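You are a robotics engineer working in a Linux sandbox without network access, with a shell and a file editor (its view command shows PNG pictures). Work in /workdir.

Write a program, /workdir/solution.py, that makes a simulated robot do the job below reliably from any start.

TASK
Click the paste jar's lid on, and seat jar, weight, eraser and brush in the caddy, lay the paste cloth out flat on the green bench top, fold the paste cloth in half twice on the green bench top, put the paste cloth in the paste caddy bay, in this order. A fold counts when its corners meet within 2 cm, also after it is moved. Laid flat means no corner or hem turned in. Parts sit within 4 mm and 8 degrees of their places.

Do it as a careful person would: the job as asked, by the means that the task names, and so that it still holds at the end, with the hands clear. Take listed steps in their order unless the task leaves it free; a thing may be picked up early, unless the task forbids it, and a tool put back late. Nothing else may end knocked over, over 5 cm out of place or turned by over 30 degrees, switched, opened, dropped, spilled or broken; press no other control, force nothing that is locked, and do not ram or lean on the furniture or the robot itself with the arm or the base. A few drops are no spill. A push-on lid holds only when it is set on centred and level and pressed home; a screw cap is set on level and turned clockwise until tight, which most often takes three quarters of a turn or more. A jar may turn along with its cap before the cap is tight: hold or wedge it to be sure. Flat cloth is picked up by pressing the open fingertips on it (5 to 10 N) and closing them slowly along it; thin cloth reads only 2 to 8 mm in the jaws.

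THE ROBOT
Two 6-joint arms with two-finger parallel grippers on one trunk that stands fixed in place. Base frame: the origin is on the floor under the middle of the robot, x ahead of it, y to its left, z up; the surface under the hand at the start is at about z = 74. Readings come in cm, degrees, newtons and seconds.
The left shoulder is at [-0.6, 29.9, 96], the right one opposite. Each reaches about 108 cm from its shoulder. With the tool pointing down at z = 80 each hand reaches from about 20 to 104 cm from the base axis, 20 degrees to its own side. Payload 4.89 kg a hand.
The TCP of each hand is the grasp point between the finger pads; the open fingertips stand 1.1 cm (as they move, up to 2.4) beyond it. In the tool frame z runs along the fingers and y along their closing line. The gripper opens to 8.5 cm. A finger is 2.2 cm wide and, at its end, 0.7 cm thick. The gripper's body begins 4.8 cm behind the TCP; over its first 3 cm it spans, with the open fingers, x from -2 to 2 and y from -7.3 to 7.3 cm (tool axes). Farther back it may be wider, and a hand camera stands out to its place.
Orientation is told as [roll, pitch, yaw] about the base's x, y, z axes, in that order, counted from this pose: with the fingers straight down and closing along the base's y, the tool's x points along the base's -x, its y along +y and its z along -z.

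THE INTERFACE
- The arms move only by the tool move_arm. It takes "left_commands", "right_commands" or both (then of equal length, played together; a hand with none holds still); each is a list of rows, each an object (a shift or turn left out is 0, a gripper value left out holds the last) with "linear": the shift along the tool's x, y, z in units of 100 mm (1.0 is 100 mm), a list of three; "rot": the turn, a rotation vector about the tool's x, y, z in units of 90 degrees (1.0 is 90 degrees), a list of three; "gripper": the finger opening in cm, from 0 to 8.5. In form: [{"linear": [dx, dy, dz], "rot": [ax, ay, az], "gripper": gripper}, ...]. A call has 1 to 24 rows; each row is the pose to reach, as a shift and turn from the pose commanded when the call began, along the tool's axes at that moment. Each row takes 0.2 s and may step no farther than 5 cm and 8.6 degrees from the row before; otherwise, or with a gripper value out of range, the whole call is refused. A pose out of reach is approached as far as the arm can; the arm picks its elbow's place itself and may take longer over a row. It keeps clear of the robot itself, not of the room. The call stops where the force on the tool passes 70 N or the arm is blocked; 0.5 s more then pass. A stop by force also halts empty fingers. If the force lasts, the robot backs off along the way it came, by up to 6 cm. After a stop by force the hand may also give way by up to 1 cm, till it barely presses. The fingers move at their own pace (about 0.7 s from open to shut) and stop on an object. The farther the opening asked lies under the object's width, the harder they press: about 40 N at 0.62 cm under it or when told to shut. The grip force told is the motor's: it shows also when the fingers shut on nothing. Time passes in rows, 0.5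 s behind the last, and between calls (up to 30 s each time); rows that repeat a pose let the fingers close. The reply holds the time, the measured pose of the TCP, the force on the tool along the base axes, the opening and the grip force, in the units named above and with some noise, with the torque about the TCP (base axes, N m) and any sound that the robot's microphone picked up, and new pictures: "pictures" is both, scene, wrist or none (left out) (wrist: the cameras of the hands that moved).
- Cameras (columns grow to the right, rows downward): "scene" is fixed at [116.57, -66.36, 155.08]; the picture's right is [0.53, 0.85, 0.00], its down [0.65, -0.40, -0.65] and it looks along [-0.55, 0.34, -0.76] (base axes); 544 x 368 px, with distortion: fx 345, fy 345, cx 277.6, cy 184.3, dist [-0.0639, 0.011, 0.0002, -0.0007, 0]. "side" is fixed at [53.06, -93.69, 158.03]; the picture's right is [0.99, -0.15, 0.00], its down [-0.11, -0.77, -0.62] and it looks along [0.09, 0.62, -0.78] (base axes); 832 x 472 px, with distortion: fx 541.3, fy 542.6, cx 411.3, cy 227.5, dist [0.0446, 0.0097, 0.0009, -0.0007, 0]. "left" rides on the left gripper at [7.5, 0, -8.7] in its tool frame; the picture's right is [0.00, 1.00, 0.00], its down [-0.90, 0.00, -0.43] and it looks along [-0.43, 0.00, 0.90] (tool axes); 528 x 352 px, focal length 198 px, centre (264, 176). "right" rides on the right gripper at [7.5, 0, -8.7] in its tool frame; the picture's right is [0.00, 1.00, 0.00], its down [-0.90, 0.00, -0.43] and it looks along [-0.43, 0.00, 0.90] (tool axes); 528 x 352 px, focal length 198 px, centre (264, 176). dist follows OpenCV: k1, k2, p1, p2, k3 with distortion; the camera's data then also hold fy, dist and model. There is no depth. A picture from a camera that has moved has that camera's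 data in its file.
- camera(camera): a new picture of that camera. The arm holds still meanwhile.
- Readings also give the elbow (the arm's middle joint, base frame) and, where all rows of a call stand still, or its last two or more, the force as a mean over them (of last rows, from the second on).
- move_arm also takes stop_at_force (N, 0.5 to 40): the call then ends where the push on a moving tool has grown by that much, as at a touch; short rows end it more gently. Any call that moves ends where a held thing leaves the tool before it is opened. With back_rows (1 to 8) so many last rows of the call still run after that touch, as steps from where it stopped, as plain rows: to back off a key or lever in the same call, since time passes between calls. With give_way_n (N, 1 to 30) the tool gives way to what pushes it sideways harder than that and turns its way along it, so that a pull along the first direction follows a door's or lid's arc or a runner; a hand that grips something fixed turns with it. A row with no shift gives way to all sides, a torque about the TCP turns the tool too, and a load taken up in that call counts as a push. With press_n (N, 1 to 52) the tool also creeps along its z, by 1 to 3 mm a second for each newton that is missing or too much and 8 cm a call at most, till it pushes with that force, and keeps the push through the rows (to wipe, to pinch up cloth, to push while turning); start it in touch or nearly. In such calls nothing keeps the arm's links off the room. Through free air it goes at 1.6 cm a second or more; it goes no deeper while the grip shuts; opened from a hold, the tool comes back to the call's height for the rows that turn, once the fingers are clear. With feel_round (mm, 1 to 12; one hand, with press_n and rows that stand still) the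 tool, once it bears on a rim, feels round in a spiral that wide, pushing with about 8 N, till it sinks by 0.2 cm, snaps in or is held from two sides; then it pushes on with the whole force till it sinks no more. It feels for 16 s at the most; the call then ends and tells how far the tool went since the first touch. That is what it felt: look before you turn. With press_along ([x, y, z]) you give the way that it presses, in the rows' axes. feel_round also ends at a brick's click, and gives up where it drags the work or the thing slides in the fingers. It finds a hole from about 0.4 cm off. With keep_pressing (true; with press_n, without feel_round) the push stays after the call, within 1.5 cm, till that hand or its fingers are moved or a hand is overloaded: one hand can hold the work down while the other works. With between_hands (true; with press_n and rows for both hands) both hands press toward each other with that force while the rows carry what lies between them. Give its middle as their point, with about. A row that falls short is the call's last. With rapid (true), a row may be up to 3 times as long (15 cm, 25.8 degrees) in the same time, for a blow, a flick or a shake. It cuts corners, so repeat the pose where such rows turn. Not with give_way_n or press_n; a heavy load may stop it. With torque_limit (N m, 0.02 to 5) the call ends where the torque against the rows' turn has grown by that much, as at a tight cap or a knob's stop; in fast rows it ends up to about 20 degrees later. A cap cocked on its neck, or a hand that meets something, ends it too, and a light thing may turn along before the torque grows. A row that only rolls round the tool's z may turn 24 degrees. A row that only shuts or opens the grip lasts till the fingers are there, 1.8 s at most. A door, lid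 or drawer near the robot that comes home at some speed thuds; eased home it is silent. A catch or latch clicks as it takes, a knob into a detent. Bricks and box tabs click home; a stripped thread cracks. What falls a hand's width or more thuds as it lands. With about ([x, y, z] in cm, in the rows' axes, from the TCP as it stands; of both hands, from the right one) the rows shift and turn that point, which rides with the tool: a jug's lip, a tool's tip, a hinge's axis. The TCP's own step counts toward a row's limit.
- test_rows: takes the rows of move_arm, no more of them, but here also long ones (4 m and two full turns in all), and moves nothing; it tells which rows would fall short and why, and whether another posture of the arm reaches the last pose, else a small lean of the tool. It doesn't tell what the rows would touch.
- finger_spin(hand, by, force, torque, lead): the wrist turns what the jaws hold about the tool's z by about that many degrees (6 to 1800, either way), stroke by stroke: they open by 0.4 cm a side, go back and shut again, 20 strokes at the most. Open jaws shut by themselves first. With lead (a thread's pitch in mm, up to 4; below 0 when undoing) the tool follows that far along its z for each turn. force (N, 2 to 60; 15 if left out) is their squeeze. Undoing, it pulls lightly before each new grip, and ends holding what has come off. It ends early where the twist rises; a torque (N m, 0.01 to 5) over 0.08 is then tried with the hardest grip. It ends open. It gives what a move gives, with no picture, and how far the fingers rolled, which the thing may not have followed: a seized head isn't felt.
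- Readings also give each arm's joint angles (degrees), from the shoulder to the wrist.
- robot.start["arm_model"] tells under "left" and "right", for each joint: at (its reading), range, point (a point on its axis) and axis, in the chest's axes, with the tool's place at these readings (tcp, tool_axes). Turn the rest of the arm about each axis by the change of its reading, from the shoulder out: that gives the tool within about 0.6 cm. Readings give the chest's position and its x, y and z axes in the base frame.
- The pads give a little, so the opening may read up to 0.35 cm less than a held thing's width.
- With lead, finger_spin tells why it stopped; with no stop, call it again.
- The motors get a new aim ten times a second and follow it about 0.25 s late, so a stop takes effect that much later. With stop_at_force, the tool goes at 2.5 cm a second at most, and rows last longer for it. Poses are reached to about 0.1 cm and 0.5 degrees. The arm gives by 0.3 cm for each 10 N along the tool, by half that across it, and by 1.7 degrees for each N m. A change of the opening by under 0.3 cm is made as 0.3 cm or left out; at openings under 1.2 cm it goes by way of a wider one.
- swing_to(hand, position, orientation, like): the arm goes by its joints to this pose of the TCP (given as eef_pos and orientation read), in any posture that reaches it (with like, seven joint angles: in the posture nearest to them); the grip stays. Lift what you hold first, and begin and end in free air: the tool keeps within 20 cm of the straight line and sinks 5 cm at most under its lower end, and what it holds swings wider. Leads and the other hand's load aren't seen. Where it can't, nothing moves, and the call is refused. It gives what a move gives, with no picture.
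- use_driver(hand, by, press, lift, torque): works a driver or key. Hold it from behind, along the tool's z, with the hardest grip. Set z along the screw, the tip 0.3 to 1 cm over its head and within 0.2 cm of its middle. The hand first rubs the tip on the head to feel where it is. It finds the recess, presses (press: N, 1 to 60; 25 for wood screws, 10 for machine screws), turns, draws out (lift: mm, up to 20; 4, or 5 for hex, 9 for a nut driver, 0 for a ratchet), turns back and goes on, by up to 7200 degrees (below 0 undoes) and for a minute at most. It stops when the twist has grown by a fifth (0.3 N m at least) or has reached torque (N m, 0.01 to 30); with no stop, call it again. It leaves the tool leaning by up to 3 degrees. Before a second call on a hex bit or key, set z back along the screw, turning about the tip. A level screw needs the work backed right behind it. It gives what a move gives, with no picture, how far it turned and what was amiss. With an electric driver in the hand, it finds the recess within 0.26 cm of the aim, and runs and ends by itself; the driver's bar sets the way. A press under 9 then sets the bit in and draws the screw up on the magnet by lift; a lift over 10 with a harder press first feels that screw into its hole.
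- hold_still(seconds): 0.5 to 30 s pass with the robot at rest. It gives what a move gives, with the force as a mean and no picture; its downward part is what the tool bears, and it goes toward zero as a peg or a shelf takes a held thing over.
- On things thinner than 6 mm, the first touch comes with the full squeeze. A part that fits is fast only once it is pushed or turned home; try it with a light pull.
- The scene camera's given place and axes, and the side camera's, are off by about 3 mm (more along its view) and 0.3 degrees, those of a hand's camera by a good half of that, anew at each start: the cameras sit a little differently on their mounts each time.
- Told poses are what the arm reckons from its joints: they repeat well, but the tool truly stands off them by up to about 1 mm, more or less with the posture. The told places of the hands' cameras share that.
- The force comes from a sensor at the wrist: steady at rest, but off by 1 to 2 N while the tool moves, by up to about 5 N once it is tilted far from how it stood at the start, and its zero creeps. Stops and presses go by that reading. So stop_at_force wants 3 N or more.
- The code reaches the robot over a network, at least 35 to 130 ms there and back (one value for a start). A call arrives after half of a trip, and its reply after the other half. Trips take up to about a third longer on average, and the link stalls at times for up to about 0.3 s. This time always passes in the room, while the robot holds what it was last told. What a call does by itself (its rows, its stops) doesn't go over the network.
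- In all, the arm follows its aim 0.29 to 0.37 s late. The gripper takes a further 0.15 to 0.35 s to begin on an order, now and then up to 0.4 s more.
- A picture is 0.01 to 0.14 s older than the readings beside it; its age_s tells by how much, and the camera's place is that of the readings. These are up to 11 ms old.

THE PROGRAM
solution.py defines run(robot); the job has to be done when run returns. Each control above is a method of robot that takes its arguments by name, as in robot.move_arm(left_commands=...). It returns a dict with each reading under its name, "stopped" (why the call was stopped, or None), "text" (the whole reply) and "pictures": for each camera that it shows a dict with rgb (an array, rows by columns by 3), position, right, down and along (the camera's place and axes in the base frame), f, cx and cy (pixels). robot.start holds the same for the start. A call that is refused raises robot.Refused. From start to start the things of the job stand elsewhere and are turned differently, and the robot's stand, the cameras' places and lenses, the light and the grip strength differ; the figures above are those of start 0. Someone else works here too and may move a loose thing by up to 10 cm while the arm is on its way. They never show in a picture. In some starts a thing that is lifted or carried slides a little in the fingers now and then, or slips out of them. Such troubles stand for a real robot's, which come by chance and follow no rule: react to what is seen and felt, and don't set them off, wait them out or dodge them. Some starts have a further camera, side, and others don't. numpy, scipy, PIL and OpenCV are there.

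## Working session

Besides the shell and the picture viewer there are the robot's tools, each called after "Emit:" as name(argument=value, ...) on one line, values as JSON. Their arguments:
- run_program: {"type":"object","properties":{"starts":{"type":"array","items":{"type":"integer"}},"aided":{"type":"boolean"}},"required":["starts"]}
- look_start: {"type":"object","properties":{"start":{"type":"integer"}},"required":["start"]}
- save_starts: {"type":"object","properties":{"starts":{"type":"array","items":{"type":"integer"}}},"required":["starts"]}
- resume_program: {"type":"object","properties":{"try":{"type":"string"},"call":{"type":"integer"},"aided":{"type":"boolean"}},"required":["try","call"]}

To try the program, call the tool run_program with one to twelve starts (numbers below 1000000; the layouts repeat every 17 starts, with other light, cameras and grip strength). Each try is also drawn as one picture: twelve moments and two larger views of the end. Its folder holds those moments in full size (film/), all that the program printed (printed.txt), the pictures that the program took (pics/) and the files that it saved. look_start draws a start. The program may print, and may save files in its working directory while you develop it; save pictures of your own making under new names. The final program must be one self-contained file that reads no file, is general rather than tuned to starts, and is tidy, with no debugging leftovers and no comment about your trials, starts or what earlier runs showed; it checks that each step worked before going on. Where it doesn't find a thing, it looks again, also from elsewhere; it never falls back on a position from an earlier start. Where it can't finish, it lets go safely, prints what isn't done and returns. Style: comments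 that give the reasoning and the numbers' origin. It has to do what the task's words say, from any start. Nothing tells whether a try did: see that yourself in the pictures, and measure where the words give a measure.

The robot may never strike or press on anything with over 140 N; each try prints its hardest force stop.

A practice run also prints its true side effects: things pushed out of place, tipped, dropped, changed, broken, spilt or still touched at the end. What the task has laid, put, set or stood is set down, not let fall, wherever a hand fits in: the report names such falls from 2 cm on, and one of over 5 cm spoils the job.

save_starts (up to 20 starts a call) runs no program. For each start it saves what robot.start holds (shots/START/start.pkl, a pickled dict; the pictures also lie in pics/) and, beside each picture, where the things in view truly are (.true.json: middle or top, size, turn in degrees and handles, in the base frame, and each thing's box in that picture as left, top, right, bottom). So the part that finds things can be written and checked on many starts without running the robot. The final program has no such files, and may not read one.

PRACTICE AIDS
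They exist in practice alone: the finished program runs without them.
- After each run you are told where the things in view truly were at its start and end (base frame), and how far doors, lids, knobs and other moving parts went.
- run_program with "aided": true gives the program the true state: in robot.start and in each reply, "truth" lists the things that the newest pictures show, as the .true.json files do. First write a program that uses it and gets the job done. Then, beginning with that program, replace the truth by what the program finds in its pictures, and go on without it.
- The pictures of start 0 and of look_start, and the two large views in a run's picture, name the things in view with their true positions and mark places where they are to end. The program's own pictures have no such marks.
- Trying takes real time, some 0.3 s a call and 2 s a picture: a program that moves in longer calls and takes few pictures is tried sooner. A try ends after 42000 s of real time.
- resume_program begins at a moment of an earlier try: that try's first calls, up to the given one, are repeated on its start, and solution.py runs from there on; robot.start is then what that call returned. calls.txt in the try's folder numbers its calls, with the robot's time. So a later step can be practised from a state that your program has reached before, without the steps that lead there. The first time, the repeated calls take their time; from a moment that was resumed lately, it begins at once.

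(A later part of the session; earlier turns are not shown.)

```bash
cd /workdir; cat dev/src/a_geom.py dev/src/b_rig.py
```

```text
from dataclasses import dataclass
from typing import Callable

import cv2
import numpy as np
from scipy import ndimage
from scipy.optimize import least_squares
from scipy.spatial.transform import Rotation
from scipy.stats import siegelslopes

# ---------------------------------------------------------------- geometry

DOWN = np.diag([-1.0, 1.0, -1.0])   # tool axes at orientation [0, 0, 0], from the interface


def wrap(a, period=360):
    return (a + period / 2) % period - period / 2


def bearing(v):
    return float(np.degrees(np.arctan2(v[1], v[0])))


def unit(a):
    return np.array([np.cos(np.radians(a)), np.sin(np.radians(a))])


def norm(v):
    return float(np.linalg.norm(v))


def at(xy, z):
    return np.array([xy[0], xy[1], z], float)


def spin(a):
    return Rotation.from_euler("z", a, degrees=True).as_matrix()


def turned(xy, a):
    return np.asarray(xy, float) @ spin(a)[:2, :2].T


def tool(yaw, lean=(0.0, 0.0)):
    """Tool axes. The jaws close along yaw + 90 and the camera sits at yaw + 180; lean is a
    level vector, in degrees, that tells where the fingers point off the vertical."""
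    tip = Rotation.from_rotvec([lean[1], -lean[0], 0.0], degrees=True).as_matrix()
    return tip @ spin(yaw) @ DOWN


def yaw_and_lean(axes):
    z = axes[:, 2]
    off = norm(z[:2])
    lean = z[:2] / max(off, 1e-9) * np.degrees(np.arctan2(off, -z[2]))
    upright = (tool(0, lean) @ DOWN).T @ axes
    return bearing(-upright[:, 0]), lean


def tip_length(opening):
    """How far the fingertips stand beyond the TCP: the jaws swing on links (felt on the bench)."""
    return float(np.interp(opening, [0, 3, 5, 7, 8.5], [2.4, 2.35, 2.15, 1.7, 1.1]))


# ---------------------------------------------------------------- the arms

OTHER = {"left": "right", "right": "left"}


class Trouble(Exception):
    """A step that could not be done; the message says which."""


class Rig:
    """The robot, commanded by absolute poses (TCP, tool axes) in a frame of the caller's choice."""

    # Lengths from robot.start["arm_model"]: TCP to wrist, the wrist's two offsets, and the
    # 81.7 cm of upper arm plus forearm, less a margin that keeps the elbow from locking.
    HAND, SIDE_OFFSET, WRIST_OFFSET, SPAN = 24.2, 13.4, 10.0, 80.3
    # The caddy stands at the bench's window end, and the window's handles stand out at the
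    # height of a wrist. 16 cm left of the bay, a joint 12 cm thick is still 5 cm short of them.
    WINDOW = 16

    def __init__(self, robot):
        self.robot = robot
        self.last = dict(robot.start)
        self.origin, self.axes = np.zeros(3), np.eye(3)
        self.camera_errors = {}
        self.snapped = False

    def reframe(self, origin, turn):
        """Shifts and turns the frame that all poses and pictures are told in."""
        self.origin, self.axes = self.origin + self.axes @ at(origin, 0), self.axes @ spin(turn)

    def local(self, point):
        return (np.asarray(point, float) - self.origin) @ self.axes

    def shoulder(self, hand):
        in_chest = np.array(self.robot.start["arm_model"][hand]["point"][0])
        return self.local(self.robot.start["chest position"] + in_chest @ self.robot.start["chest axes"])

    def pose(self, hand):
        turn = Rotation.from_euler("xyz", self.last[hand + "_orientation"], degrees=True)
        return self.local(self.last[hand + "_eef_pos"]), self.axes.T @ turn.as_matrix() @ DOWN

    def width(self, hand):
        return self.last[hand + "_grip_width"]

    def load(self, hand):
        """Force (N) and torque (N cm) on the tool."""
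        return np.array([self.last[hand + "_contact_force"], 100 * np.array(self.last[hand + "_torque"])]) @ self.axes

    def call(self, control, **arguments):
        try:
            reply = getattr(self.robot, control)(**arguments)
        except self.robot.Refused as refusal:
            raise Trouble(f"a move was refused ({refusal})") from refusal
        self.last.update(reply)
        self.snapped |= "snap" in reply["text"]
        return reply

    # -- reach

    def heading(self, hand, point, axes=DOWN):
        """Bearing of the arm's plane, which passes the wrist on the outer side."""
        wrist = point - self.HAND * axes[:, 2] - self.shoulder(hand)
        aside = np.degrees(np.arcsin(min(1.0, self.SIDE_OFFSET / norm(wrist[:2]))))
        return bearing(wrist) + (aside if hand == "left" else -aside)

    def wrist(self, hand, point, axes):
        """The three wrist joints, from the hand toward the forearm."""
        left = at(unit(self.heading(hand, point, axes) + 90), 0)
        link = np.cross(axes[:, 2], left)
        last = point - self.HAND * axes[:, 2]
        middle = last - self.WRIST_OFFSET * link / norm(link)
        return last, middle, middle + self.SIDE_OFFSET * left * (1 if hand == "left" else -1)

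    def stretch(self, hand, point, axes):
        """The distance that upper arm and forearm must span for this pose."""
        return norm(self.wrist(hand, point, axes)[2] - self.shoulder(hand))

    def window_excess(self, hand, point, axes):
        return max(0, max(joint[1] for joint in self.wrist(hand, point, axes)) - self.WINDOW)

    def roll(self, hand, point, axes):
        """The last joint's angle; it stops at 175 degrees either way."""
        return wrap(yaw_and_lean(axes)[0] - self.heading(hand, point, axes))

    def nearer(self, place):
        return min(OTHER, key=lambda hand: norm(self.shoulder(hand)[:2] - place[:2]))

    def gap(self, poses):
        """The least distance between the middle lines of the two hands and wrists."""
        lines = []
        for hand, (point, axes) in poses.items():
            joints = [point + axes @ [4, 0, -8.7], point - 4.8 * axes[:, 2], *self.wrist(hand, point, axes)]
            lines.append(np.concatenate([np.linspace(a, b, 8) for a, b in zip(joints, joints[1:])]))
        return np.linalg.norm(lines[0][:, None] - lines[1], axis=-1).min()

    def outward(self, hand, point):
        return bearing(np.asarray(point)[:2] - self.shoulder(hand)[:2])

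    def level_jaws(self, hand, tip, yaw, opening):
        """A pose with the fingertips at tip. It leans for reach only about the closing line, so
        that both tips stay equally low. 1.1 cm is half a finger's width."""
        way = unit(yaw) * np.sign(unit(yaw) @ unit(self.outward(hand, tip)))
        for size in range(0, 46, 2):
            axes = tool(yaw, size * way)
            point = tip - tip_length(opening) * axes[:, 2] + [0, 0, 1.1 * abs(axes[2, 0])]
            if self.stretch(hand, point, axes) < self.SPAN:
                break
        return point, axes

    def reaching(self, hand, target, yaw, lean=(0, 0), offset=(0, 0, 0)):
        """The pose that brings the point offset of the tool to target. It leans further where
        the arm would run out of reach or come near the window."""
        lean = np.array(lean, float)
        for _ in range(25):
            axes = tool(yaw, lean)
            point = target - axes @ offset
            if self.stretch(hand, point, axes) > self.SPAN:
                lean += 2 * unit(self.outward(hand, target))
            elif self.window_excess(hand, point, axes):
                lean += [0, 2]
            else:
                break
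        return point, axes

    def facing(self, hand, point, line):
        """Of the two yaws along this line, the one with the camera on the robot's side."""
        ahead = self.heading(hand, at(point, 80))
        return ahead + wrap(line - ahead, 180)

    # -- motion

    def _yaw_change(self, hand, start, end):
        """The way round that doesn't pass the last joint's stop."""
        return self.roll(hand, *end) - self.roll(hand, *start) + wrap(self.heading(hand, *end) - self.heading(hand, *start))

    def _sample(self, paths, step, turn):
        """Cuts the hands' ways into equally many poses, no farther apart than step and turn."""
        now = {hand: self.pose(hand) for hand in paths}
        poses = {hand: [] for hand in paths}
        for goals in zip(*paths.values()):
            legs, count = {}, 1
            for hand, (point, axes) in zip(paths, goals):
                start = now[hand]
                now[hand] = end = (np.asarray(point, float), start[1] if axes is None else axes)
                (yaw, lean), (_, end_lean) = yaw_and_lean(start[1]), yaw_and_lean(end[1])
                swing = self._yaw_change(hand, start, end)
                legs[hand] = start[0], end[0] - start[0], yaw, swing, lean, end_lean - lean
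                need = max(norm(end[0] - start[0]) / step, (abs(swing) + norm(end_lean - lean)) / turn)
                count = max(count, int(np.ceil(need)))
            for hand, (p, shift, yaw, swing, lean, tip) in legs.items():
                # A turn on the way may swing the wrist out of reach, though both ends are within it.
                poses[hand] += [self.within_reach(hand, p + s * shift, tool(yaw + s * swing, lean + s * tip), 0.7)
                                for s in np.arange(1, count) / count] + [now[hand]]
        return poses

    def _rows(self, hand, poses, grip=None):
        here, frame = self.pose(hand)
        return [{"linear": ((point - here) @ frame / 10).tolist(),
                 "rot": (Rotation.from_matrix(frame.T @ axes).as_rotvec(degrees=True) / 90).tolist(),
                 **({} if grip is None else {"gripper": float(grip)})} for point, axes in poses]

    def can(self, paths):
        """Whether the robot finds these paths within its joints' range and clear of itself."""
        rows = {hand + "_commands": self._rows(hand, poses) for hand, poses in self._sample(paths, 100, 50).items()}
        verdict = self.robot.test_rows(**rows)["text"]
        self.why = verdict  #D
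        return "fall short" not in verdict

    def move(self, paths, step=4.2, turn=8.0, grip=None, **options):
        """Moves each hand of paths through its list of (point, axes or None to keep them)."""
        poses = self._sample(paths, step, turn)
        for first in range(0, len(next(iter(poses.values()))), 24):
            for hand in paths:
                options[hand + "_commands"] = self._rows(hand, poses[hand][first:first + 24], grip)
            reply = self.call("move_arm", **options)
            if reply["stopped"]:
                if "stop_at_force" in options:
                    break
                raise Trouble(reply["stopped"].split(";")[0])
            for hand in paths:
                point, axes = poses[hand][first:first + 24][-1]
                if "press_n" not in options and norm(self.pose(hand)[0] - point) > 1: log('  OFF',hand,(self.pose(hand)[0] - point).round(1),reply['time'],self.load(hand)[0].round())  #D
                if "short by" in reply["text"] and norm(self.pose(hand)[0] - point) > 1:
                    raise Trouble(f"the {hand} hand could not get where it was needed")
        return reply

    def go(self, hand, *path, **options):
        return self.move({hand: path}, **options)

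    def shift(self, hand, by, **options):
        return self.go(hand, (self.pose(hand)[0] + by, None), **options)

    def grip(self, hands, opening, **options):
        """Two rows that stand still, so that the fingers arrive."""
        for hand in [hands] if isinstance(hands, str) else hands:
            options[hand + "_commands"] = [{"gripper": float(opening)}] * 2
        return self.call("move_arm", **options)

    def press(self, hand, force, rows=3, **row):
        """Presses straight down, however the tool leans."""
        return self.call("move_arm", **{hand + "_commands": [row] * rows},
                         press_n=force, press_along=(-self.pose(hand)[1][2]).tolist())

    def travel(self, hand, point, axes, clear, **options):
        """Goes up to the height clear, across, and down to the pose."""
        here, now = self.pose(hand)
        path = [self.within_reach(hand, at(here, clear), now)] if here[2] < clear - 0.5 else []
        if point[2] < clear - 0.5:
            path.append(self.within_reach(hand, at(point, clear), axes))
        return self.go(hand, *path, (point, axes), **options)

    def within_reach(self, hand, point, axes, beyond=0):
        """The pose, drawn toward the shoulder as far as need be."""
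        point = np.array(point, float)
        while self.stretch(hand, point, axes) > self.SPAN + beyond:
            point[:2] -= 0.1 * unit(self.outward(hand, point))
        return point, axes

    def rise(self, hands, by, **options):
        """Up, and back toward the shoulder where the arm would run out of reach."""
        return self.move({hand: [self.within_reach(hand, self.pose(hand)[0] + [0, 0, by], self.pose(hand)[1])]
                          for hand in ([hands] if isinstance(hands, str) else hands)}, **options)

    def park(self, hand):
        """Drawn back and 26 cm up, 25 degrees to the hand's own side of the work."""
        away = self.outward(hand, (12, -50)) + (25 if hand == "left" else -25)
        point = at(self.shoulder(hand)[:2] + 40 * unit(away), 100)
        if norm(point - self.pose(hand)[0]) > 2:
            self.travel(hand, point, tool(self.heading(hand, point)), 92)

    # -- pictures

    def look(self, hand, target, distance, axes=None, grip=8.5):
        """A picture with the target in the middle of what the fingers leave clear. That is 0.15
        off the tool's z as seen from the camera, which the interface has at [7.5, 0, -8.7]."""
        yaw, lean = (self.outward(hand, target), (0, 0)) if axes is None else yaw_and_lean(axes)
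        point, axes = self.reaching(hand, target, yaw, lean, [7.5 - 0.15 * distance, 0, distance - 8.7])
        self.travel(hand, point, axes, 87, grip=grip)
        return self.picture(hand)

    def picture(self, camera):
        shot = dict(self.call("camera", camera=camera)["pictures"][camera])
        shot["position"] = self.local(shot["position"])
        for axis in ("right", "down", "along"):
            shot[axis] = np.asarray(shot[axis]) @ self.axes
        return remounted(shot, self.camera_errors.get(camera, np.zeros(6)))
```

```bash
cd /workdir; cat dev/src/c_view.py; cat dev/src/f_run.py dev/src/x_dev.py
```

```text
# ---------------------------------------------------------------- pictures

BENCH = 74.0    # height of the bench top, from the interface


def project(shot, points):
    """Pixel columns and rows of points, with OpenCV's lens model where the camera has one."""
    d = np.asarray(points, float) - shot["position"]
    depth = np.maximum(d @ shot["along"], 1e-3)
    x, y = d @ shot["right"] / depth, d @ shot["down"] / depth
    if shot.get("dist") is not None:
        k1, k2, p1, p2, k3 = shot["dist"]
        r = np.minimum(x * x + y * y, 4)
        gain = 1 + r * (k1 + r * (k2 + r * k3))
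        x, y = (x * gain + 2 * p1 * x * y + p2 * (r + 2 * x * x),
                y * gain + 2 * p2 * x * y + p1 * (r + 2 * y * y))
    return np.stack([shot["f"] * x + shot["cx"], shot.get("fy", shot["f"]) * y + shot["cy"]], -1)


def on_level(shot, pixels, z):
    """Where the rays through these pixels of a hand's camera meet the level z."""
    x, y = np.moveaxis((pixels - np.array([shot["cx"], shot["cy"]])) / shot["f"], -1, 0)
    rays = shot["along"] + x[..., None] * shot["right"] + y[..., None] * shot["down"]
    return shot["position"][:2] + rays[..., :2] * (z - shot["position"][2]) / np.minimum(rays[..., 2:], -1e-3)


def sample(image, pixels):
    rows = np.moveaxis(pixels[..., ::-1] - 0.5, -1, 0)
    return np.stack([ndimage.map_coordinates(image[..., c], rows, float, 1, "nearest")
                     for c in range(image.shape[2])], -1)


class Plan:
    """A picture redrawn as a map of the level plane z, within a box of the working frame."""

    def __init__(self, shot, low, high, z=BENCH, scale=5, rows=1000):
        self.low, self.scale = np.array(low, float), scale
        self.x, self.y = np.meshgrid(*[np.arange(a, b, 1 / scale) for a, b in zip(low, high)], indexing="ij")
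        pixels = project(shot, np.stack([self.x, self.y, np.full_like(self.x, z)], -1))
        self.seen = np.all((pixels > 1) & (pixels < [shot["rgb"].shape[1] - 1, min(rows, len(shot["rgb"]) - 1)]), -1)
        self.rgb = sample(shot["rgb"], pixels) + 1

    def outline(self, mask):
        rings = cv2.findContours(mask.astype(np.uint8), cv2.RETR_EXTERNAL, cv2.CHAIN_APPROX_NONE)[0]
        return max(rings, key=cv2.contourArea)[:, 0, ::-1] / self.scale + self.low


def tints(rgb):
    """Redness, blueness and brightness as logarithms, so that dim and bright light look alike."""
    log = np.log(rgb)
    return log[..., 0] - log[..., 1], log[..., 2] - log[..., 1], log[..., 1]


def tints_off_bench(rgb, seen=True):
    """The tints less the bench's own, which takes out the camera's colour cast. The bench is
    the greenest thing in view."""
    red, blue, light = tints(ndimage.gaussian_filter(rgb, (0.8, 0.8, 0)))
    seen = np.broadcast_to(seen, red.shape)
    lit = seen & (light > np.percentile(light[seen], 90) - 0.7)
    green = red + blue
    bench = lit & (red < np.percentile(red[lit & (green < np.percentile(green[lit], 60))], 10) + 0.06)
    return [t - np.median(t[bench]) for t in (red, blue, light)]


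def largest(mask):
    labels, count = ndimage.label(mask)
    return ndimage.binary_fill_holes(labels == 1 + np.argmax(np.bincount(labels.ravel(), minlength=2)[1:]))


def cloth_mask(plan, in_tray=False):
    """The cloth is yellow, or burnt out to white in sunlight. Sure patches of cloth and of
    other things are grown until they meet at the sharpest edge between them. Beyond the bench's
    edge only light patches count, as the floor may be brown; in the tray white isn't sure, as
    that burns out too."""
    red, blue, light = tints_off_bench(plan.rgb, plan.seen)
    yellow = (red > 0.1) & (blue < -0.2 - 1.6 * np.maximum(red - 0.27, 0)) & (light > np.where(plan.x < 0.5, -0.7, -1.4))
    smooth = ndimage.gaussian_filter(plan.rgb, (1, 1, 0))
    burnt = np.all(smooth[..., :2] > 0.955 * np.percentile(smooth[plan.seen], 99.5, 0)[:2], -1) & (red > 0.07)
    like = (yellow | burnt & (blue < 0.12)) & plan.seen
    core = ndimage.binary_erosion(like & yellow if in_tray else like, iterations=3)
    core = ndimage.binary_fill_holes(core & largest(ndimage.binary_dilation(core, iterations=6)))
    if core.sum() < 4 * plan.scale ** 2:
        return core & False
    seeds = core + 2 * ~ndimage.binary_dilation(like, iterations=3) * ~core
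    seeds[~ndimage.binary_dilation(core, iterations=3 * plan.scale)] = 2
    colours = np.clip(128 + np.stack([500 * red, 150 * blue, 100 * light], -1) - [60, 0, 0], 0, 255)
    grown = cv2.watershed(colours.astype(np.uint8), seeds.astype(np.int32))
    return largest(ndimage.binary_opening(grown != 2) & ndimage.binary_dilation(grown == 1))


def corners_of(outline, arm=4.5):
    """Places where an outline turns like a corner of the cloth: two straight hems at a right
    angle. Each comes as (flaw, point, bearing of the diagonal), the likeliest first."""
    way = np.append(0, np.cumsum(np.linalg.norm(np.diff(outline, axis=0), axis=1)))
    ring = np.stack([np.interp(np.arange(0, way[-1], 0.25), way, c) for c in outline.T], -1)
    steps, found = np.arange(3, round(4 * arm)), []
    for k, point in enumerate(ring):
        hems = [ring.take(k + way * steps, 0, mode="wrap") for way in (1, -1)]
        fits = [np.linalg.svd(hem - hem.mean(0), full_matrices=False) for hem in hems]
        a, b = (fit[2][0] * np.sign(fit[2][0] @ (hem[-1] - hem[0])) for fit, hem in zip(fits, hems))
        angle = wrap(bearing(b) - bearing(a))
        if 55 < abs(angle) < 125:
            corner = hems[0].mean(0) + a * np.linalg.solve(np.stack([a, -b], 1), hems[1].mean(0) - hems[0].mean(0))[0]
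            inside = cv2.pointPolygonTest(np.float32(ring), tuple(corner + 2 * (a + b)), False) > 0
            flaw = sum(fit[1][1] for fit in fits) + abs(abs(angle) - 90) / 25 + norm(corner - point)
            found += [(flaw, corner, bearing(a + b))] * inside
    best = []
    for corner in sorted(found, key=lambda corner: corner[0]):
        best += [corner] * all(norm(corner[1] - other[1]) > 3 for other in best)
    return best


# ---------------------------------------------------------------- the job

def survey(rig):
    """Finds the caddy and sets the working frame: x runs inward from the bench's front edge, y
    to the left from the bay's middle. Returns the caddy's pose in it."""
    for camera in [c for c in ("scene", "side", "left", "right") if c in rig.robot.start["pictures"]]:
        caddy, share = find_caddy(rig.picture(camera))
        if share > 0.55:
            rig.reframe(caddy, caddy[3])
            x, turn = front_edge([rig.picture(camera)], (-45, -60), (-15, 10))
            rig.reframe([x, 0], turn)
            return np.array([-x, 0, BENCH, -turn])
    raise Trouble("the caddy was not found")


def calibrate_hands(rig, parts):
    """The hands' cameras sit up to 3 mm off, more than the pockets allow. The caddy's known shape
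    shows their errors; the edge is then measured again from close by."""
    rig.tag='cal'  #D
    target = parts.seat_of(ERASER)[:3] + [0, 0, 1]
    for hand in dict.fromkeys(["right", parts.hand]):
        rig.park(OTHER[hand])
        distance = 21 if hand == parts.hand else 32
        shots = [rig.look(hand, target, distance, tool(rig.outward(hand, target) + roll)) for roll in (-70, 0, 70)]
        caddy, share, error = calibrate(shots, CADDY, parts.caddy)
        rig.err('caddy',caddy,share); log('cam',hand,error.round(2))  #D
        if share > 0.65:
            parts.caddy, rig.camera_errors[hand] = caddy, error
    rig.tag='edge'  #D
    shots = [rig.look(parts.hand, at([6, y], BENCH), 30, tool(0)) for y in (-15, -50)]
    x, turn = front_edge(shots, (-3, -75), (3, 10), FINGER_ROW)
    rig.reframe([x, 0], turn)
    parts.caddy = np.array([*turned(parts.caddy[:2] - [x, 0], -turn), BENCH, parts.caddy[3] - turn])
    rig.frame_err()  #D


def persist(step, tidy, tries=4):
    """Does a step; when it goes wrong, tidies up and starts it afresh."""
    for left in reversed(range(tries)):
        try:
            return step()
        except Trouble as trouble:
            log('TROUBLE',trouble)  #D
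            tidy()
            if not left:
                raise


def run(robot):
    rig = Rig(robot)
    rig = Dev(robot)  #D
    to_do = ["click the lid on", "seat the jar", "seat the weight", "seat the eraser", "seat the brush",
             "lay the cloth out, fold it twice and put it in the bay", "put the tray back"]
    try:
        parts, cloth = PartsWork(rig, survey(rig)), ClothWork(rig)
        calibrate_hands(rig, parts)
        persist(parts.close_jar, parts.put_back)
        to_do.pop(0)
        for part in (JAR, WEIGHT, ERASER, BRUSH):
            persist(lambda: parts.seat(part), parts.put_back)
            to_do.pop(0)
        try:
            persist(lambda: cloth.make_room(parts.caddy), cloth.put_down, 2)
            persist(cloth.fold_and_stow, cloth.put_down)
            to_do.pop(0)
        finally:
            cloth.return_tray()
            to_do.pop()
        for hand in OTHER:
            rig.park(hand)
    except Trouble as trouble:
        log('ABORT',trouble)  #D
        print(f"Stopped, as {trouble}. Not done: {'; '.join(to_do)}.")
    except Exception:  #D
        import traceback; log(traceback.format_exc())  #D
    rig.finish()  #D
import glob,os,re,pickle,json,time
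np.set_printoptions(legacy='1.25',suppress=True)
LIMIT=750
LOG=open('log.txt','w')
def log(*a): print(*a,file=LOG,flush=True)
def startno():
    m=re.search(r'start(\d+)',os.getcwd()); return int(m.group(1)) if m else None
NAMES={'lid':'jar lid','jar':'paste jar','weight':'brass weight','eraser':'eraser','brush':'paste brush','caddy':'paste caddy bay','tray':'drip tray'}
class Dev(Rig):
    """logs only: nothing of the truth reaches the program"""
    def __init__(s,robot):
        super().__init__(robot); s.truth={}; s.n=0; s.tag='v'; s.ncall=0; s.tr(robot.start); s.t0=time.time()
    def tr(s,o):
        for t in o.get('truth') or []: s.truth[t['name']]=t
    def call(s,c,**a):
        if s.last['time']>LIMIT: raise RuntimeError('dev time limit')
        o=super().call(c,**a); s.tr(o); s.ncall+=1
        if o.get('stopped') and 'stop_at_force' not in a: log('  STOP',o['time'],o['stopped'][:100])
        for l in o.get('text','').split('\n'):
            if 'short' in l or 'heard' in l: log('  NOTE',o['time'],l[:170])
        return o
    def where(s,n):
        t=s.truth.get(NAMES[n])
        return None if t is None else np.array([*s.local(t.get('centre',t.get('top'))),t['yaw']+90-bearing(s.axes[:,0])])
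    def err(s,n,pose,q):
        w=s.where(n)
        log('saw',n,'q%.2f'%q,*([] if w is None else [(pose-w)[:2].round(2),round(wrap(pose[3]-w[3],180),1) if n in('caddy','tray','eraser','brush') else '']))
    def offset(s,n):
        w,c=s.where(n),s.where('caddy'); P={'jar':JAR,'weight':WEIGHT,'eraser':ERASER,'brush':BRUSH}.get(n)
        if w is None or c is None: return ''
        if P is None: return (w-s.where('jar'))[:3].round(1)
        return '%s z%s tilt%s'%((turned(w[:2]-c[:2],-c[3])-P.seat[:2]).round(2),s.truth[NAMES[n]]['foot_top_z'][0],s.truth[NAMES[n]]['tilt'])
    def frame_err(s):
        t=s.truth.get('green bench top')
        if t: log('frame',(s.local(t['top'])[:2]-[40,-49.1]).round(2),round(wrap(t['yaw']+90-bearing(s.axes[:,0])),2),s.shoulder('left')[:2].round(),s.shoulder('right')[:2].round())
    def corners(s): return s.local(s.truth['paste cloth']['own_corners'])
    def picture(s,c):
        p=dict(super().picture(c)); s.n+=1; q=dict(p); q['truth']=json.loads(json.dumps(s.truth)); q['frame']=(s.origin,bearing(s.axes[:,0])); q['hand']=(c,s.pose(c),s.width(c)) if c in OTHER else None
        if 'paste cloth' in s.truth: q['corners']=s.corners(); q['open']=s.truth['paste cloth']['lies_open']
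        pickle.dump(q,open('p%03d_%s.pkl'%(s.n,s.tag),'wb')); return p
    def cam(s,c,tag):
        old,s.tag=s.tag,tag; p=s.picture(c); s.tag=old; return p
    def note(s,tag): s.cam('right',tag); s.cl(tag)
    def st(s,h,tag=''):
        l=s.last; p,R=s.pose(h); y,le=yaw_and_lean(R); log(tag,'t',l['time'],h,p.round(1),round(y),le.round(),'F',l[h+'_contact_force'],'w',l[h+'_grip_width'])
    def cl(s,tag=''):
        if 'paste cloth' not in s.truth: return log(tag)
        log(tag,'|',str((s.corners()-[0,0,74]).round(1).tolist()).replace(', ',' '),s.truth['paste cloth']['lies_open'],round(s.truth['paste cloth']['top_z']-74,1))
    def report(s,tag):
        if 'paste cloth' not in s.truth: return log(tag)
        C=s.corners(); c=C[:,:2].mean(0); log(tag,'|',round(max(norm(p-q) for p in C for q in C),1),c.round(1),str((C-at(c,74)).round(1).tolist()).replace(', ',' '),s.truth['paste cloth']['lies_open'])
    def finish(s):
        global LIMIT; LIMIT=1e9; s.cam('scene','end'); log('END',s.last['time'],'calls',s.ncall,'real',round(time.time()-s.t0))
```

```bash
cd /workdir; sed -n 1,240p dev/src/e_cloth.py
```

```text
# ---------------------------------------------------------------- the cloth

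SIDE = 25.0         # the cloth's edge, measured
OVERHANG = 1.8      # enough for the pads; from about 2.2 cm on a hem droops
INSET = 2.2         # from the bench's edge to a hem that is to lie well on the top
MARGIN = 1.5        # from a corner to the middle of the 2.2 cm wide finger
SLANT = 60          # of the fingers from the vertical, so that one of them gets under a hem
TUG = 0.55          # how far the lower finger takes a hem along as it is drawn out
ROLLS = {"right": 90, "left": -90}      # these put each hand's camera on its outer side


def straight_side(outline, outward, within=30):
    """The ends, anticlockwise, of the longest straight side that faces about this bearing."""
    def rim(facing):
        out = outline @ unit(facing)
        return outline[out > out.max() - 0.7]

    facing = max(np.arange(outward - within, outward + within + 0.1), key=lambda a: len(rim(a)) - np.std(rim(a) @ unit(a)))
    out, along = turned(rim(facing), -facing).T
    ends = np.array([along.min(), along.max()])
    return turned(np.stack([np.polyval(np.polyfit(along, out, 1), ends), ends], -1), facing)


def length(side):
    return norm(side[1] - side[0])


def lacking(outline):
    """How far the outline stays, at the worst, inside the flat cloth's square that fits it best."""
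    points = np.float32(outline)
    centre, _, angle = cv2.minAreaRect(points)
    corners = [centre + turned([SIDE / 2, SIDE / 2], angle + a) for a in range(0, 360, 90)]
    rim = [a + s * (b - a) for a, b in zip(corners, np.roll(corners, 1, 0)) for s in np.arange(0, 1, 0.1)]
    return -min(cv2.pointPolygonTest(points, tuple(p), True) for p in rim)


def extent(outline):
    """The shorter and the longer side of the smallest oblong around an outline."""
    return np.sort(cv2.minAreaRect(np.float32(outline))[1])


def slanted(tip, aim, roll, slant=SLANT):
    """The pose with shut fingertips at tip, pointing along the bearing aim. At a roll of 90 or
    -90 the jaws close in an upright plane."""
    axes = tool(aim + roll, slant * unit(aim))
    return tip - tip_length(0) * axes[:, 2], axes


def at_edge(y, aim):
    """Where the fingertips go to take an overhang at y: the pads' nearer corner just short of
    the bench, their middle at the cloth's height."""
    return at([-1.1 * abs(unit(aim)[1]), y + unit(aim)[1]], BENCH + 0.3)


class ClothWork:
    """Flattening, folding and stowing. A hem is slid out over the bench's front edge and taken
    with one finger under it and one on top: unlike a pinch, that leaves no ridge and keeps the
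    layers as they lie. The right hand does all that needs only one."""

    def __init__(self, rig):
        self.rig = rig
        self.caddy = self.tray = self.tray_home = None
        self.place = None               # where the cloth is expected
        self.y = None                   # the middle of the stretch of bench that is worked on
        self.aims, self.tips = {}, {}   # of the hands that hold a hem, as they took it

    # -- seeing

    def outline(self, around, distance=36, height=0.2, in_tray=False):
        """The cloth's outline, from a picture taken over it and mapped at the height of its rim.
        It is sought along the bench if it isn't where it is expected."""
        self.rig.park("left")
        for place in np.array([around, (14, -35), (32, -35), (14, -65), (14, -5), (32, -5)], float):
            for _ in range(3):
                shot = self.rig.look("right", at(place, BENCH), distance, tool(0))
                plan = Plan(shot, (max(-6, place[0] - 24), place[1] - 30), place + [20, 30], BENCH + height)
                mask = cloth_mask(plan, in_tray)
                if mask.sum() < 50 * plan.scale ** 2:
                    break
                outline = plan.outline(mask)
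                middle = (outline.min(0) + outline.max(0)) / 2
                if norm(middle - place) < 6:
                    return outline
                place = middle.clip((5, -80), (45, 5))
        raise Trouble("the cloth was not found")

    def lower_corner(self, hand):
        """The corner of the lying half, seen past the fingers that hold the other half."""
        way = 1 if hand == "left" else -1
        expected = np.array([4.5, self.y + way * SIDE / 2])
        plan = Plan(self.rig.picture(hand), expected - [6, 7], expected + [8, 7], BENCH + 0.2)
        mask = cloth_mask(plan)
        corners = corners_of(plan.outline(mask), 2.2) if mask.any() else []
        return next(((point, wrap(diagonal + way * 45)) for flaw, point, diagonal in corners
                     if flaw < 1.2 and abs(wrap(diagonal + way * 45)) < 15), None)

    # -- the tray

    def shift_tray(self, to_x, cloth):
        """Takes the tray by its front wall, as far from the cloth as can be, and slides it."""
        rig = self.rig
        spots = [self.tray[:2] + turned([-9.85, y], self.tray[3]) for y in (7.5, 0, -7.5)]
        spot = max(spots, key=lambda spot: min(5, -cv2.pointPolygonTest(np.float32(cloth), tuple(spot), True)))
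        shift = np.array([to_x - self.tray[0], 0, 0])
        hand = "right"
        yaw = rig.facing(hand, spot, self.tray[3] + 90)
        rig.travel(hand, *rig.level_jaws(hand, at(spot, BENCH + 2.6), yaw, 2.5), 84, grip=2.5)
        rig.shift(hand, [0, 0, -1.7], step=1, stop_at_force=6)
        rig.grip(hand, 0)
        rig.st(hand,'tray')  #D
        if 0.1 < rig.width(hand) < 0.8:
            rig.shift(hand, shift, step=2)
        rig.grip(hand, 2.5)
        rig.rise(hand, 7)

    def measure_tray(self, near):
        for distance, yaw in ((36, 0), (30, 40), (30, -40)):
            shot = self.rig.look("right", at(near, BENCH), distance, tool(yaw))
            pose, share = fit(shot, TRAY, np.array([*near[:2], BENCH, 0]), 8, 12, rows=1000)
            self.rig.err('tray',pose,share)  #D
            if share > 0.35:
                self.tray = pose
                return
        raise Trouble("the tray was not found")

    def move_tray(self, to_x, cloth):
        for _ in range(4):
            if abs(self.tray[0] - to_x) < 1:
                return
            self.shift_tray(to_x, cloth)
            self.measure_tray([(self.tray[0] + to_x) / 2, self.tray[1]])
        raise Trouble("the tray does not move")

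    def make_room(self, caddy):
        """The spread cloth needs 28 cm from the edge. Beside the tray there is that much; where
        the left hand doesn't get there, the tray is pushed back and the place before it is used."""
        rig, self.caddy = self.rig, caddy
        rig.tag='tray'  #D
        cloth = self.outline(caddy[:2] + [0, -35], 36, 0.6, in_tray=True)
        self.measure_tray(cloth.mean(0))
        if self.tray_home is None:
            self.tray_home = self.tray
        self.y = self.tray_home[1] - 11.3 - SIDE / 2 - 2.5
        if rig.stretch("left", *slanted(at([24, self.y + SIDE / 2], BENCH + 25), 0, ROLLS["left"])) > rig.SPAN:
            self.y = caddy[1] - 20.7 - SIDE / 2 - 2
            self.move_tray(40.5, cloth)
        self.place = self.tray[:2]
        log('station',round(self.y,1))  #D

    def return_tray(self):
        if self.tray_home is not None and self.tray is not self.tray_home:
            self.rig.park("left")
            self.measure_tray(self.tray)
            self.move_tray(self.tray_home[0], self.caddy[None, :2])

    # -- opening the heap

    def pinches(self, outline):
        """Places and closing lines for a pinch, the best first: 4 cm in from what looks like a
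        corner, else in the heap's middle. The jaws must not come down on or astride a wall."""
        walls = np.concatenate([placed(TRAY, self.tray), placed(BAY_WALL, self.caddy)])[:, :2]
        corners = sorted(corners_of(outline), key=lambda corner: corner[0] + 0.02 * corner[1][0])
        options = [(point + 4 * unit(diagonal - 18), diagonal - 18) for _, point, diagonal in corners]
        options += [(outline.mean(0), line_of) for line_of in (90, 45, 0)]
        return [(place, line_of) for place, line_of in options if place[0] > 3 and
                (np.abs(turned(walls - place, -line_of)) - [3.3, 1.2]).max(1).min() > 0]

    def pinch(self, place, line_of):
        """Presses the tips, 5 cm apart, on the cloth and shuts them. Returns the hand and its
        yaw, or None where it got nothing."""
        rig = self.rig
        options = []
        for hand in OTHER:
            for yaw in (line_of + 90, line_of - 90):
                pose = rig.level_jaws(hand, at(place, BENCH + 3), yaw, 5)
                hung = rig.reaching(hand, at([-7, self.y], 112), yaw - line_of - 40)
                rolls = abs(rig.roll(hand, *pose)), abs(rig.roll(hand, *hung))
                lean = norm(yaw_and_lean(pose[1])[1])
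                options.append((lean + 0.03 * sum(rolls) + 100 * (max(rolls) > 165), hand, yaw, pose))
        _, hand, yaw, pose = min(options, key=lambda option: option[0])
        rig.park(OTHER[hand])
        rig.travel(hand, *pose, 85, grip=5)
        rig.shift(hand, [0, 0, -3.5], step=1, stop_at_force=4)
        rig.press(hand, 8, 2, gripper=0)
        rig.rise(hand, 3)
        rig.st(hand,'pinch %s'%place.round(1))  #D
        if rig.width(hand) > 0.1:
            return hand, yaw
        rig.grip(hand, 5)

    def drag(self, outline, choice):
        """Hangs the cloth from a corner, out beyond the edge, and draws it up over the edge, which
        combs it open. It hangs 40 degrees askew so that one hem after the other is drawn straight."""
        rig, pinches = self.rig, self.pinches(outline)
        if not pinches:
            raise Trouble("no place to pinch the cloth")
        place, line_of = pinches[choice % len(pinches)]
        pinched = self.pinch(place, line_of)
        if pinched:
            hand, yaw = pinched
            askew, y = yaw - line_of - 40, self.y - 1
            rig.go(hand, rig.reaching(hand, at(place, 95), yaw), rig.reaching(hand, at(place - [6, 0], 112), yaw),
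                   rig.reaching(hand, at([-7, y], 112), askew))
            rig.cam('scene','hang'); rig.cl('  hang')  #D
            rig.go(hand, *[rig.reaching(hand, at([x, y], BENCH + up), askew) for x, up in ((-7, 5), (2, 4), (24, 3.8))], step=3)
            rig.grip(hand, 3)
            rig.rise(hand, 5)
        return bool(pinched)

    # -- sliding

    def slide(self, side, depth, x, y, askew=0):
        """Presses the open fingertips on the cloth, depth behind a side, and leads that side to
        face the robot, its nearer end at x and its middle at y. The pads hold the cloth better
        than the bench does, and it follows their turn by 95 percent. In a wide turn it swings
        out over the edge, to keep its far corners off what stands behind."""
        rig, along = self.rig, bearing(side[1] - side[0])
        turn = wrap(askew - 90 - along) / 0.95
        place = side.mean(0) + depth * unit(along + 90)
        to = np.array([x + length(side) / 2 * abs(unit(askew)[1]), y]) + depth * unit(askew)
        via = (place + to) / 2 - [7 * unit(turn)[1] ** 4, 0]
        yaw = rig.facing("right", place, along + 90 + turn / 2) - turn / 2
        rig.travel("right", at(place, BENCH + 4), tool(yaw), BENCH + 9, grip=8.5)
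        rig.shift("right", [0, 0, -3.8], step=1, stop_at_force=3.5)
        height = rig.pose("right")[0][2]
        rig.go("right", (at(via, height), tool(yaw + turn / 2)), (at(to, height), tool(yaw + turn)), step=1.2, turn=4, press_n=4)
        rig.rise("right", 6)

    def bring_out(self, side, y, depth, askew=0):
        """Slides a side out over the edge, and returns the outline and the side as they then lie.
        Turned askew, only one end stands out. A drooping hem looks shorter from above than it is,
        so the last slide always starts from on the bench, where the hem can be measured."""
        for _ in range(6):
            ready = side[:, 0].min() > 0.2 and abs(wrap(bearing(side[1] - side[0]) + 90 - askew)) < 20
            self.slide(side, depth, -OVERHANG if ready else 1.5, y, askew)
            self.rig.tag='out'  #D
            outline = self.outline([1.2 * depth, y], 36 if depth > 7 else 28)
            side = straight_side(outline, 180 + askew, 20)
            self.rig.cl('out %s %s'%(ready,side.round(1).tolist()))  #D
            ends = side[:, 0] if askew == 0 else side[:, 0].min()
```

```bash
cd /workdir; sed -n 240,470p dev/src/e_cloth.py
```

```text
            ends = side[:, 0] if askew == 0 else side[:, 0].min()
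            if ready and np.abs(ends + OVERHANG).max() < 0.7:
                return outline, side
        raise Trouble("the cloth does not slide as it should")

    # -- holding a hem

    def bite(self, ys, rolls):
        """Shuts each hand on the overhang at its y. Thin cloth reads 0.15 cm, empty jaws 0."""
        rig, poses = self.rig, {}
        self.tips = {hand: at_edge(y, self.aims[hand]) for hand, y in ys.items()}
        for hand, tip in self.tips.items():
            point, axes = poses[hand] = slanted(tip, self.aims[hand], rolls[hand])
            rig.travel(hand, point - at(4 * unit(self.aims[hand]), 0), axes, BENCH + 12, grip=6)
        rig.move({hand: [pose] for hand, pose in poses.items()}, step=2)
        rig.grip(ys, 0)
        log('bite',[(h[0],self.aims[h],rig.load(h)[0].round().tolist(),rig.width(h)) for h in ys])  #D
        if min(rig.width(hand) for hand in ys) < 0.1:
            self.let_go()
            raise Trouble("the hem was missed")

    def let_go(self):
        """Opens a little, and draws the lower finger out from under the cloth."""
        rig = self.rig
        rig.grip(self.aims, 1.6)
        rig.move({hand: [(rig.pose(hand)[0] + at(-back * unit(aim), up), None) for back, up in ((3.5, 0.3), (4, 6))]
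                  for hand, aim in self.aims.items()}, step=1.5)

    def held_at(self, x, height, y=None, turn=0):
        """The poses that bring the middle between the two hands' fingertips to x, y and height."""
        middle = np.mean(list(self.tips.values()), 0)[:2]
        to = np.array([x, middle[1] if y is None else y])
        return {hand: slanted(at(to + turned(tip[:2] - middle, turn), BENCH + height), self.aims[hand], ROLLS[hand])
                for hand, tip in self.tips.items()}

    def paths(self, profile, **place):
        return {hand: [self.held_at(x, height, **place)[hand] for x, height in profile] for hand in OTHER}

    def take_hem(self, side):
        """Takes a side by both ends. Where the right shoulder stands close, the hands point askew
        to keep the wrists off the robot and off each other: the least aims that do are used."""
        rig = self.rig
        outline, side = self.bring_out(side, self.y, 9.5)
        out = outline[outline[:, 0] < -0.7, 1]
        ys = {"right": out.min() + MARGIN, "left": out.max() - MARGIN}
        for right in range(0, -60, -5):
            for left in (0.5 * right, right, right - 10):
                self.aims = {"right": right, "left": left}
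                self.tips = {hand: at_edge(y, self.aims[hand]) for hand, y in ys.items()}
                if rig.gap(self.held_at(0, 0)) > 12.5 and rig.stretch("right", *self.held_at(-5, 10)["right"]) > 15:
                    if rig.can(self.paths([(-6, 12), (-8, 3), (0, 0.3), (10, 10), (-5, 26), (-5, 15)])):
                        self.bite(ys, ROLLS)
                        return side
                    log('  aims',self.aims,rig.why[:260])  #D
        raise Trouble("the two hands cannot get at the hem")

    # -- the steps

    def relay(self, side):
        """Hangs the cloth from one side and trails it down a shallow ramp toward the robot, so
        that the lower hem grazes the bench instead of rolling under. The ramp starts at 23.7 cm,
        just over the hanging length."""
        rig = self.rig
        self.take_hem(side)
        far = next(x for x in np.arange(25, 0, -0.5)
                   if all(rig.stretch(hand, *pose) < rig.SPAN for hand, pose in self.held_at(x, 25).items()))
        log('far',far)  #D
        rig.move(self.paths([(1, 4), (9, 16), (far, 26)]), step=4)
        rig.move(self.paths([(far, 23.7), (far - 6, 21), (far - 10, 18.3), (far - 17, 11), (min(1, far - 22), 4), (-4, 1)]), step=1.7)
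        self.let_go()

    def flatten(self):
        """Opens the cloth until its outline is the full square, well inside the bench top. A heap
        is combed over the edge; that leaves it to chance whether the flaps open, so it is done as
        often as need be. Once it is mostly open, it is hung from its best side and laid anew."""
        rig, misses = self.rig, 0
        for _ in range(40):
            rig.tag='laid'  #D
            in_tray = self.place[0] > 25
            outline = self.outline(self.place, 36, 0.6 if in_tray else 0.2, in_tray)
            self.place, area = outline.mean(0), cv2.contourArea(np.float32(outline)) / SIDE ** 2
            sides = [straight_side(outline, facing, 22) for facing in (180, -135, 135, -90, 90)]
            side = max(zip(sides, (0, 0, 0, 1, 1)), key=lambda pair: min(length(pair[0]), SIDE - 1.5) - pair[1])[0]
            rig.cl('LAID area %.2f lack %.1f sides %s'%(area,lacking(outline),[round(length(s),1) for s in sides]))  #D
            if area < 0.65 or length(side) < 17:
                misses = 0 if self.drag(outline, misses // 2) else misses + 1
            elif outline[:, 0].min() < 1.1:
                self.slide(side, 9.5, INSET, self.y)
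            elif lacking(outline) < 1:
                return outline
            else:
                self.relay(side)
            if not misses:
                self.place = np.array([13, self.y])
        raise Trouble("the cloth does not come flat")

    def lay_half(self):
        """Lifts the held cloth clear, lets it hang before the edge and draws half of it up onto
        the bench. Returns the middle and the turn of the hem that then lies there."""
        rig = self.rig
        for _ in range(3):
            rig.move(self.paths([(2, 8), (-2, 17), (-4.5, 26), (-4.5, 19)]), step=3.5)
            rig.move(self.paths([(7, 18), (16, 14), (17.5, 10.5), (13, 7)]), step=1.7)
            corners = {}
            for stop in ((10, 5.3), (7.5, 4.2)):
                rig.move(self.paths([stop]), step=1.7)
                rig.tag='half'  #D
                corners = {hand: corners.get(hand) or self.lower_corner(hand) for hand in OTHER}
                rig.cl('half %s'%[c and (c[0].round(1).tolist(),round(c[1])) for c in corners.values()])  #D
                if all(corners.values()):
                    hem = corners["left"][0] - corners["right"][0]
                    if abs(norm(hem) - SIDE) < 1.2:
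                        return corners["left"][0] - hem / 2, bearing(hem) - 90
                    break
        raise Trouble("the lower half does not lie straight")

    def fold_under(self, outline):
        """The first fold: the held hem comes back over the lower one, so that the cloth needn't
        turn over in the fingers."""
        rig = self.rig
        hem = self.take_hem(straight_side(outline, 180))
        in_hand = np.mean(list(self.tips.values()), 0)[:2] - hem.mean(0)
        slope = wrap(bearing(hem[0] - hem[1]) - 90)
        middle, turn = self.lay_half()
        x, y = middle + in_hand + TUG * unit(np.mean(list(self.aims.values())))
        rig.move(self.paths([(x + 1.5, 2.6), (x, 1.7)], y=y, turn=turn - slope), step=1)
        rig.note('down')  #D
        self.let_go()
        rig.tag='fold1'  #D
        outline = self.outline([10, self.y], 30, 0.8)
        rig.cl('FOLD1 %s'%extent(outline).round(1))  #D
        if np.any(np.abs(extent(outline) - [SIDE / 2 + 0.6, SIDE + 1]) > [1, 1.3]):
            raise Trouble("the first fold is out of true")
        return outline

    def rolling(self, left, right):
        """A hand's way from the strip's right end over to its left. It rolls by half a
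        turn with the cloth; the bend takes up 1.1 cm, so it goes that much farther."""
        along = (left - right) / norm(left - right)
        aim = bearing(along) - 90
        start = at_edge(right[1] + MARGIN, aim)[:2]
        end = start + (2 * ((left + right) / 2 - start) @ along + 1.1) * along + TUG * unit(aim)
        return aim, [slanted(at(start + share * (end - start), BENCH + height), aim, roll) for share, height, roll in (
            (0, 0.3, -90), (0.03, 3, -80), (0.25, 7.5, -45), (0.5, 9.5, 0), (0.7, 7.5, 45), (0.87, 4.3, 78), (1, 2.1, 90))]

    def roller(self, askew):
        """The hand that can do the second fold, and the y at which it can."""
        for y in np.arange(self.y, -5, 4):
            right = np.array([-OVERHANG, y - SIDE / 2])
            aim, way = self.rolling(right + SIDE * unit(90 + askew), right)
            back = way[0][0] - at(6 * unit(aim), 0) - [0, 3, 0]
            for hand in sorted(OTHER, key=lambda hand: abs(self.rig.heading(hand, *way[3]))):
                self.rig.park(OTHER[hand])
                if self.rig.can({hand: [(back + [0, 0, 10], way[0][1]), (back, way[0][1]), *way]}):
                    return hand, y
                log('  strip',hand,y,self.rig.why[:200])  #D
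        raise Trouble("neither hand can do the second fold")

    def fold_over(self, outline):
        """The second fold: the two right corners are taken and rolled over onto the left ones.
        The strip lies 15 degrees askew, so that only they overhang."""
        rig, askew = self.rig, -15
        hand, y = self.roller(askew)
        left, right = self.bring_out(straight_side(outline, 180), y, 5.5, askew)[1]
        aim, way = self.rolling(left, right)
        self.aims = {hand: aim}
        rig.park(OTHER[hand])
        self.bite({hand: right[1] + MARGIN}, {hand: -90})
        rig.go(hand, *way[1:], step=1.4)
        rig.cam(hand,'arcend'); rig.cl('arcend')  #D
        self.let_go()
        rig.tag='fold2'  #D
        outline = self.outline([9, y + 6], 26, 0.8)
        rig.report('FOLD2 %s'%extent(outline).round(1))  #D
        if extent(outline)[1] > SIDE / 2 + 2.3:
            raise Trouble("the second fold is out of true")
        return outline

    def stow(self, outline):
        """The packet is taken where its four corners lie, so that they cannot part, and trailed
        into the bay from its far side, 0.8 cm over the bench."""
        rig, bay = self.rig, self.caddy[:2]
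        side = straight_side(outline, 170, 35)
        stack = self.bring_out(side, side[:, 1].mean(), 5, 15)[1][0]
        rig.report('OVER %s'%stack.round(1))  #D
        hand = rig.nearer(bay)
        rig.park(OTHER[hand])
        self.aims = {hand: 0}
        self.bite({hand: stack[1] - MARGIN}, ROLLS)

        def way(origin, steps):
            return [slanted(at(origin + [x, 0], BENCH + height), 0, ROLLS[hand], slant) for x, height, slant in steps]

        over_bay = bay + [0, 3.5]
        rig.go(hand, *way(self.tips[hand][:2], [(1, 4, 55), (5, 12, 45), (10, 20, 40)]), step=2)
        rig.go(hand, rig.within_reach(hand, *way(over_bay, [(6, 20, 40)])[0]), step=3.5)
        rig.go(hand, *way(over_bay, [(6, 13.8, 40), (3, 10.8, 40), (-2, 5.8, 40), (-3.5, 3, 40)]), step=1.5)
        rig.grip(hand, 2.2)
        point = rig.pose(hand)[0]
        rig.go(hand, (point + [-2.5, 0, 1], None), (point + [-3, 0, 7], None), step=1.5)
        rig.tag='bay'  #D
        plan = Plan(rig.look(hand, at(bay, BENCH), 30), bay - 13, bay + 13, BENCH + 1.2)
        mask = cloth_mask(plan)
        rig.report('BAY %s'%(extent(plan.outline(mask)).round(1) if mask.any() else None))  #D
        if not mask.any() or np.abs(plan.outline(mask) - bay).max() > 10.3 or extent(plan.outline(mask))[1] > SIDE / 2 + 2.5:
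            raise Trouble("the cloth does not lie folded in the bay")

    def put_down(self):
        """Lays whatever is still held on the bench, and takes both hands away."""
        rig = self.rig
        holding = {hand: rig.pose(hand) for hand in OTHER if 0.1 < rig.width(hand) < 1.3}
        if holding:
            middle = np.mean([point for point, _ in holding.values()], 0)
            stops = [at(middle, max(middle[2], 90)), at([15, self.y], max(middle[2], 90)), at([8, self.y], BENCH + 7)]
            rig.move({hand: [rig.within_reach(hand, point + stop - middle, axes) for stop in stops]
                      for hand, (point, axes) in holding.items()}, step=3)
        rig.grip(OTHER, 3)
        rig.rise([hand for hand in OTHER if rig.pose(hand)[0][2] < 88] or "right", 8)
        rig.park("left")

    def fold_and_stow(self):
        self.stow(self.fold_over(self.fold_under(self.flatten())))
```

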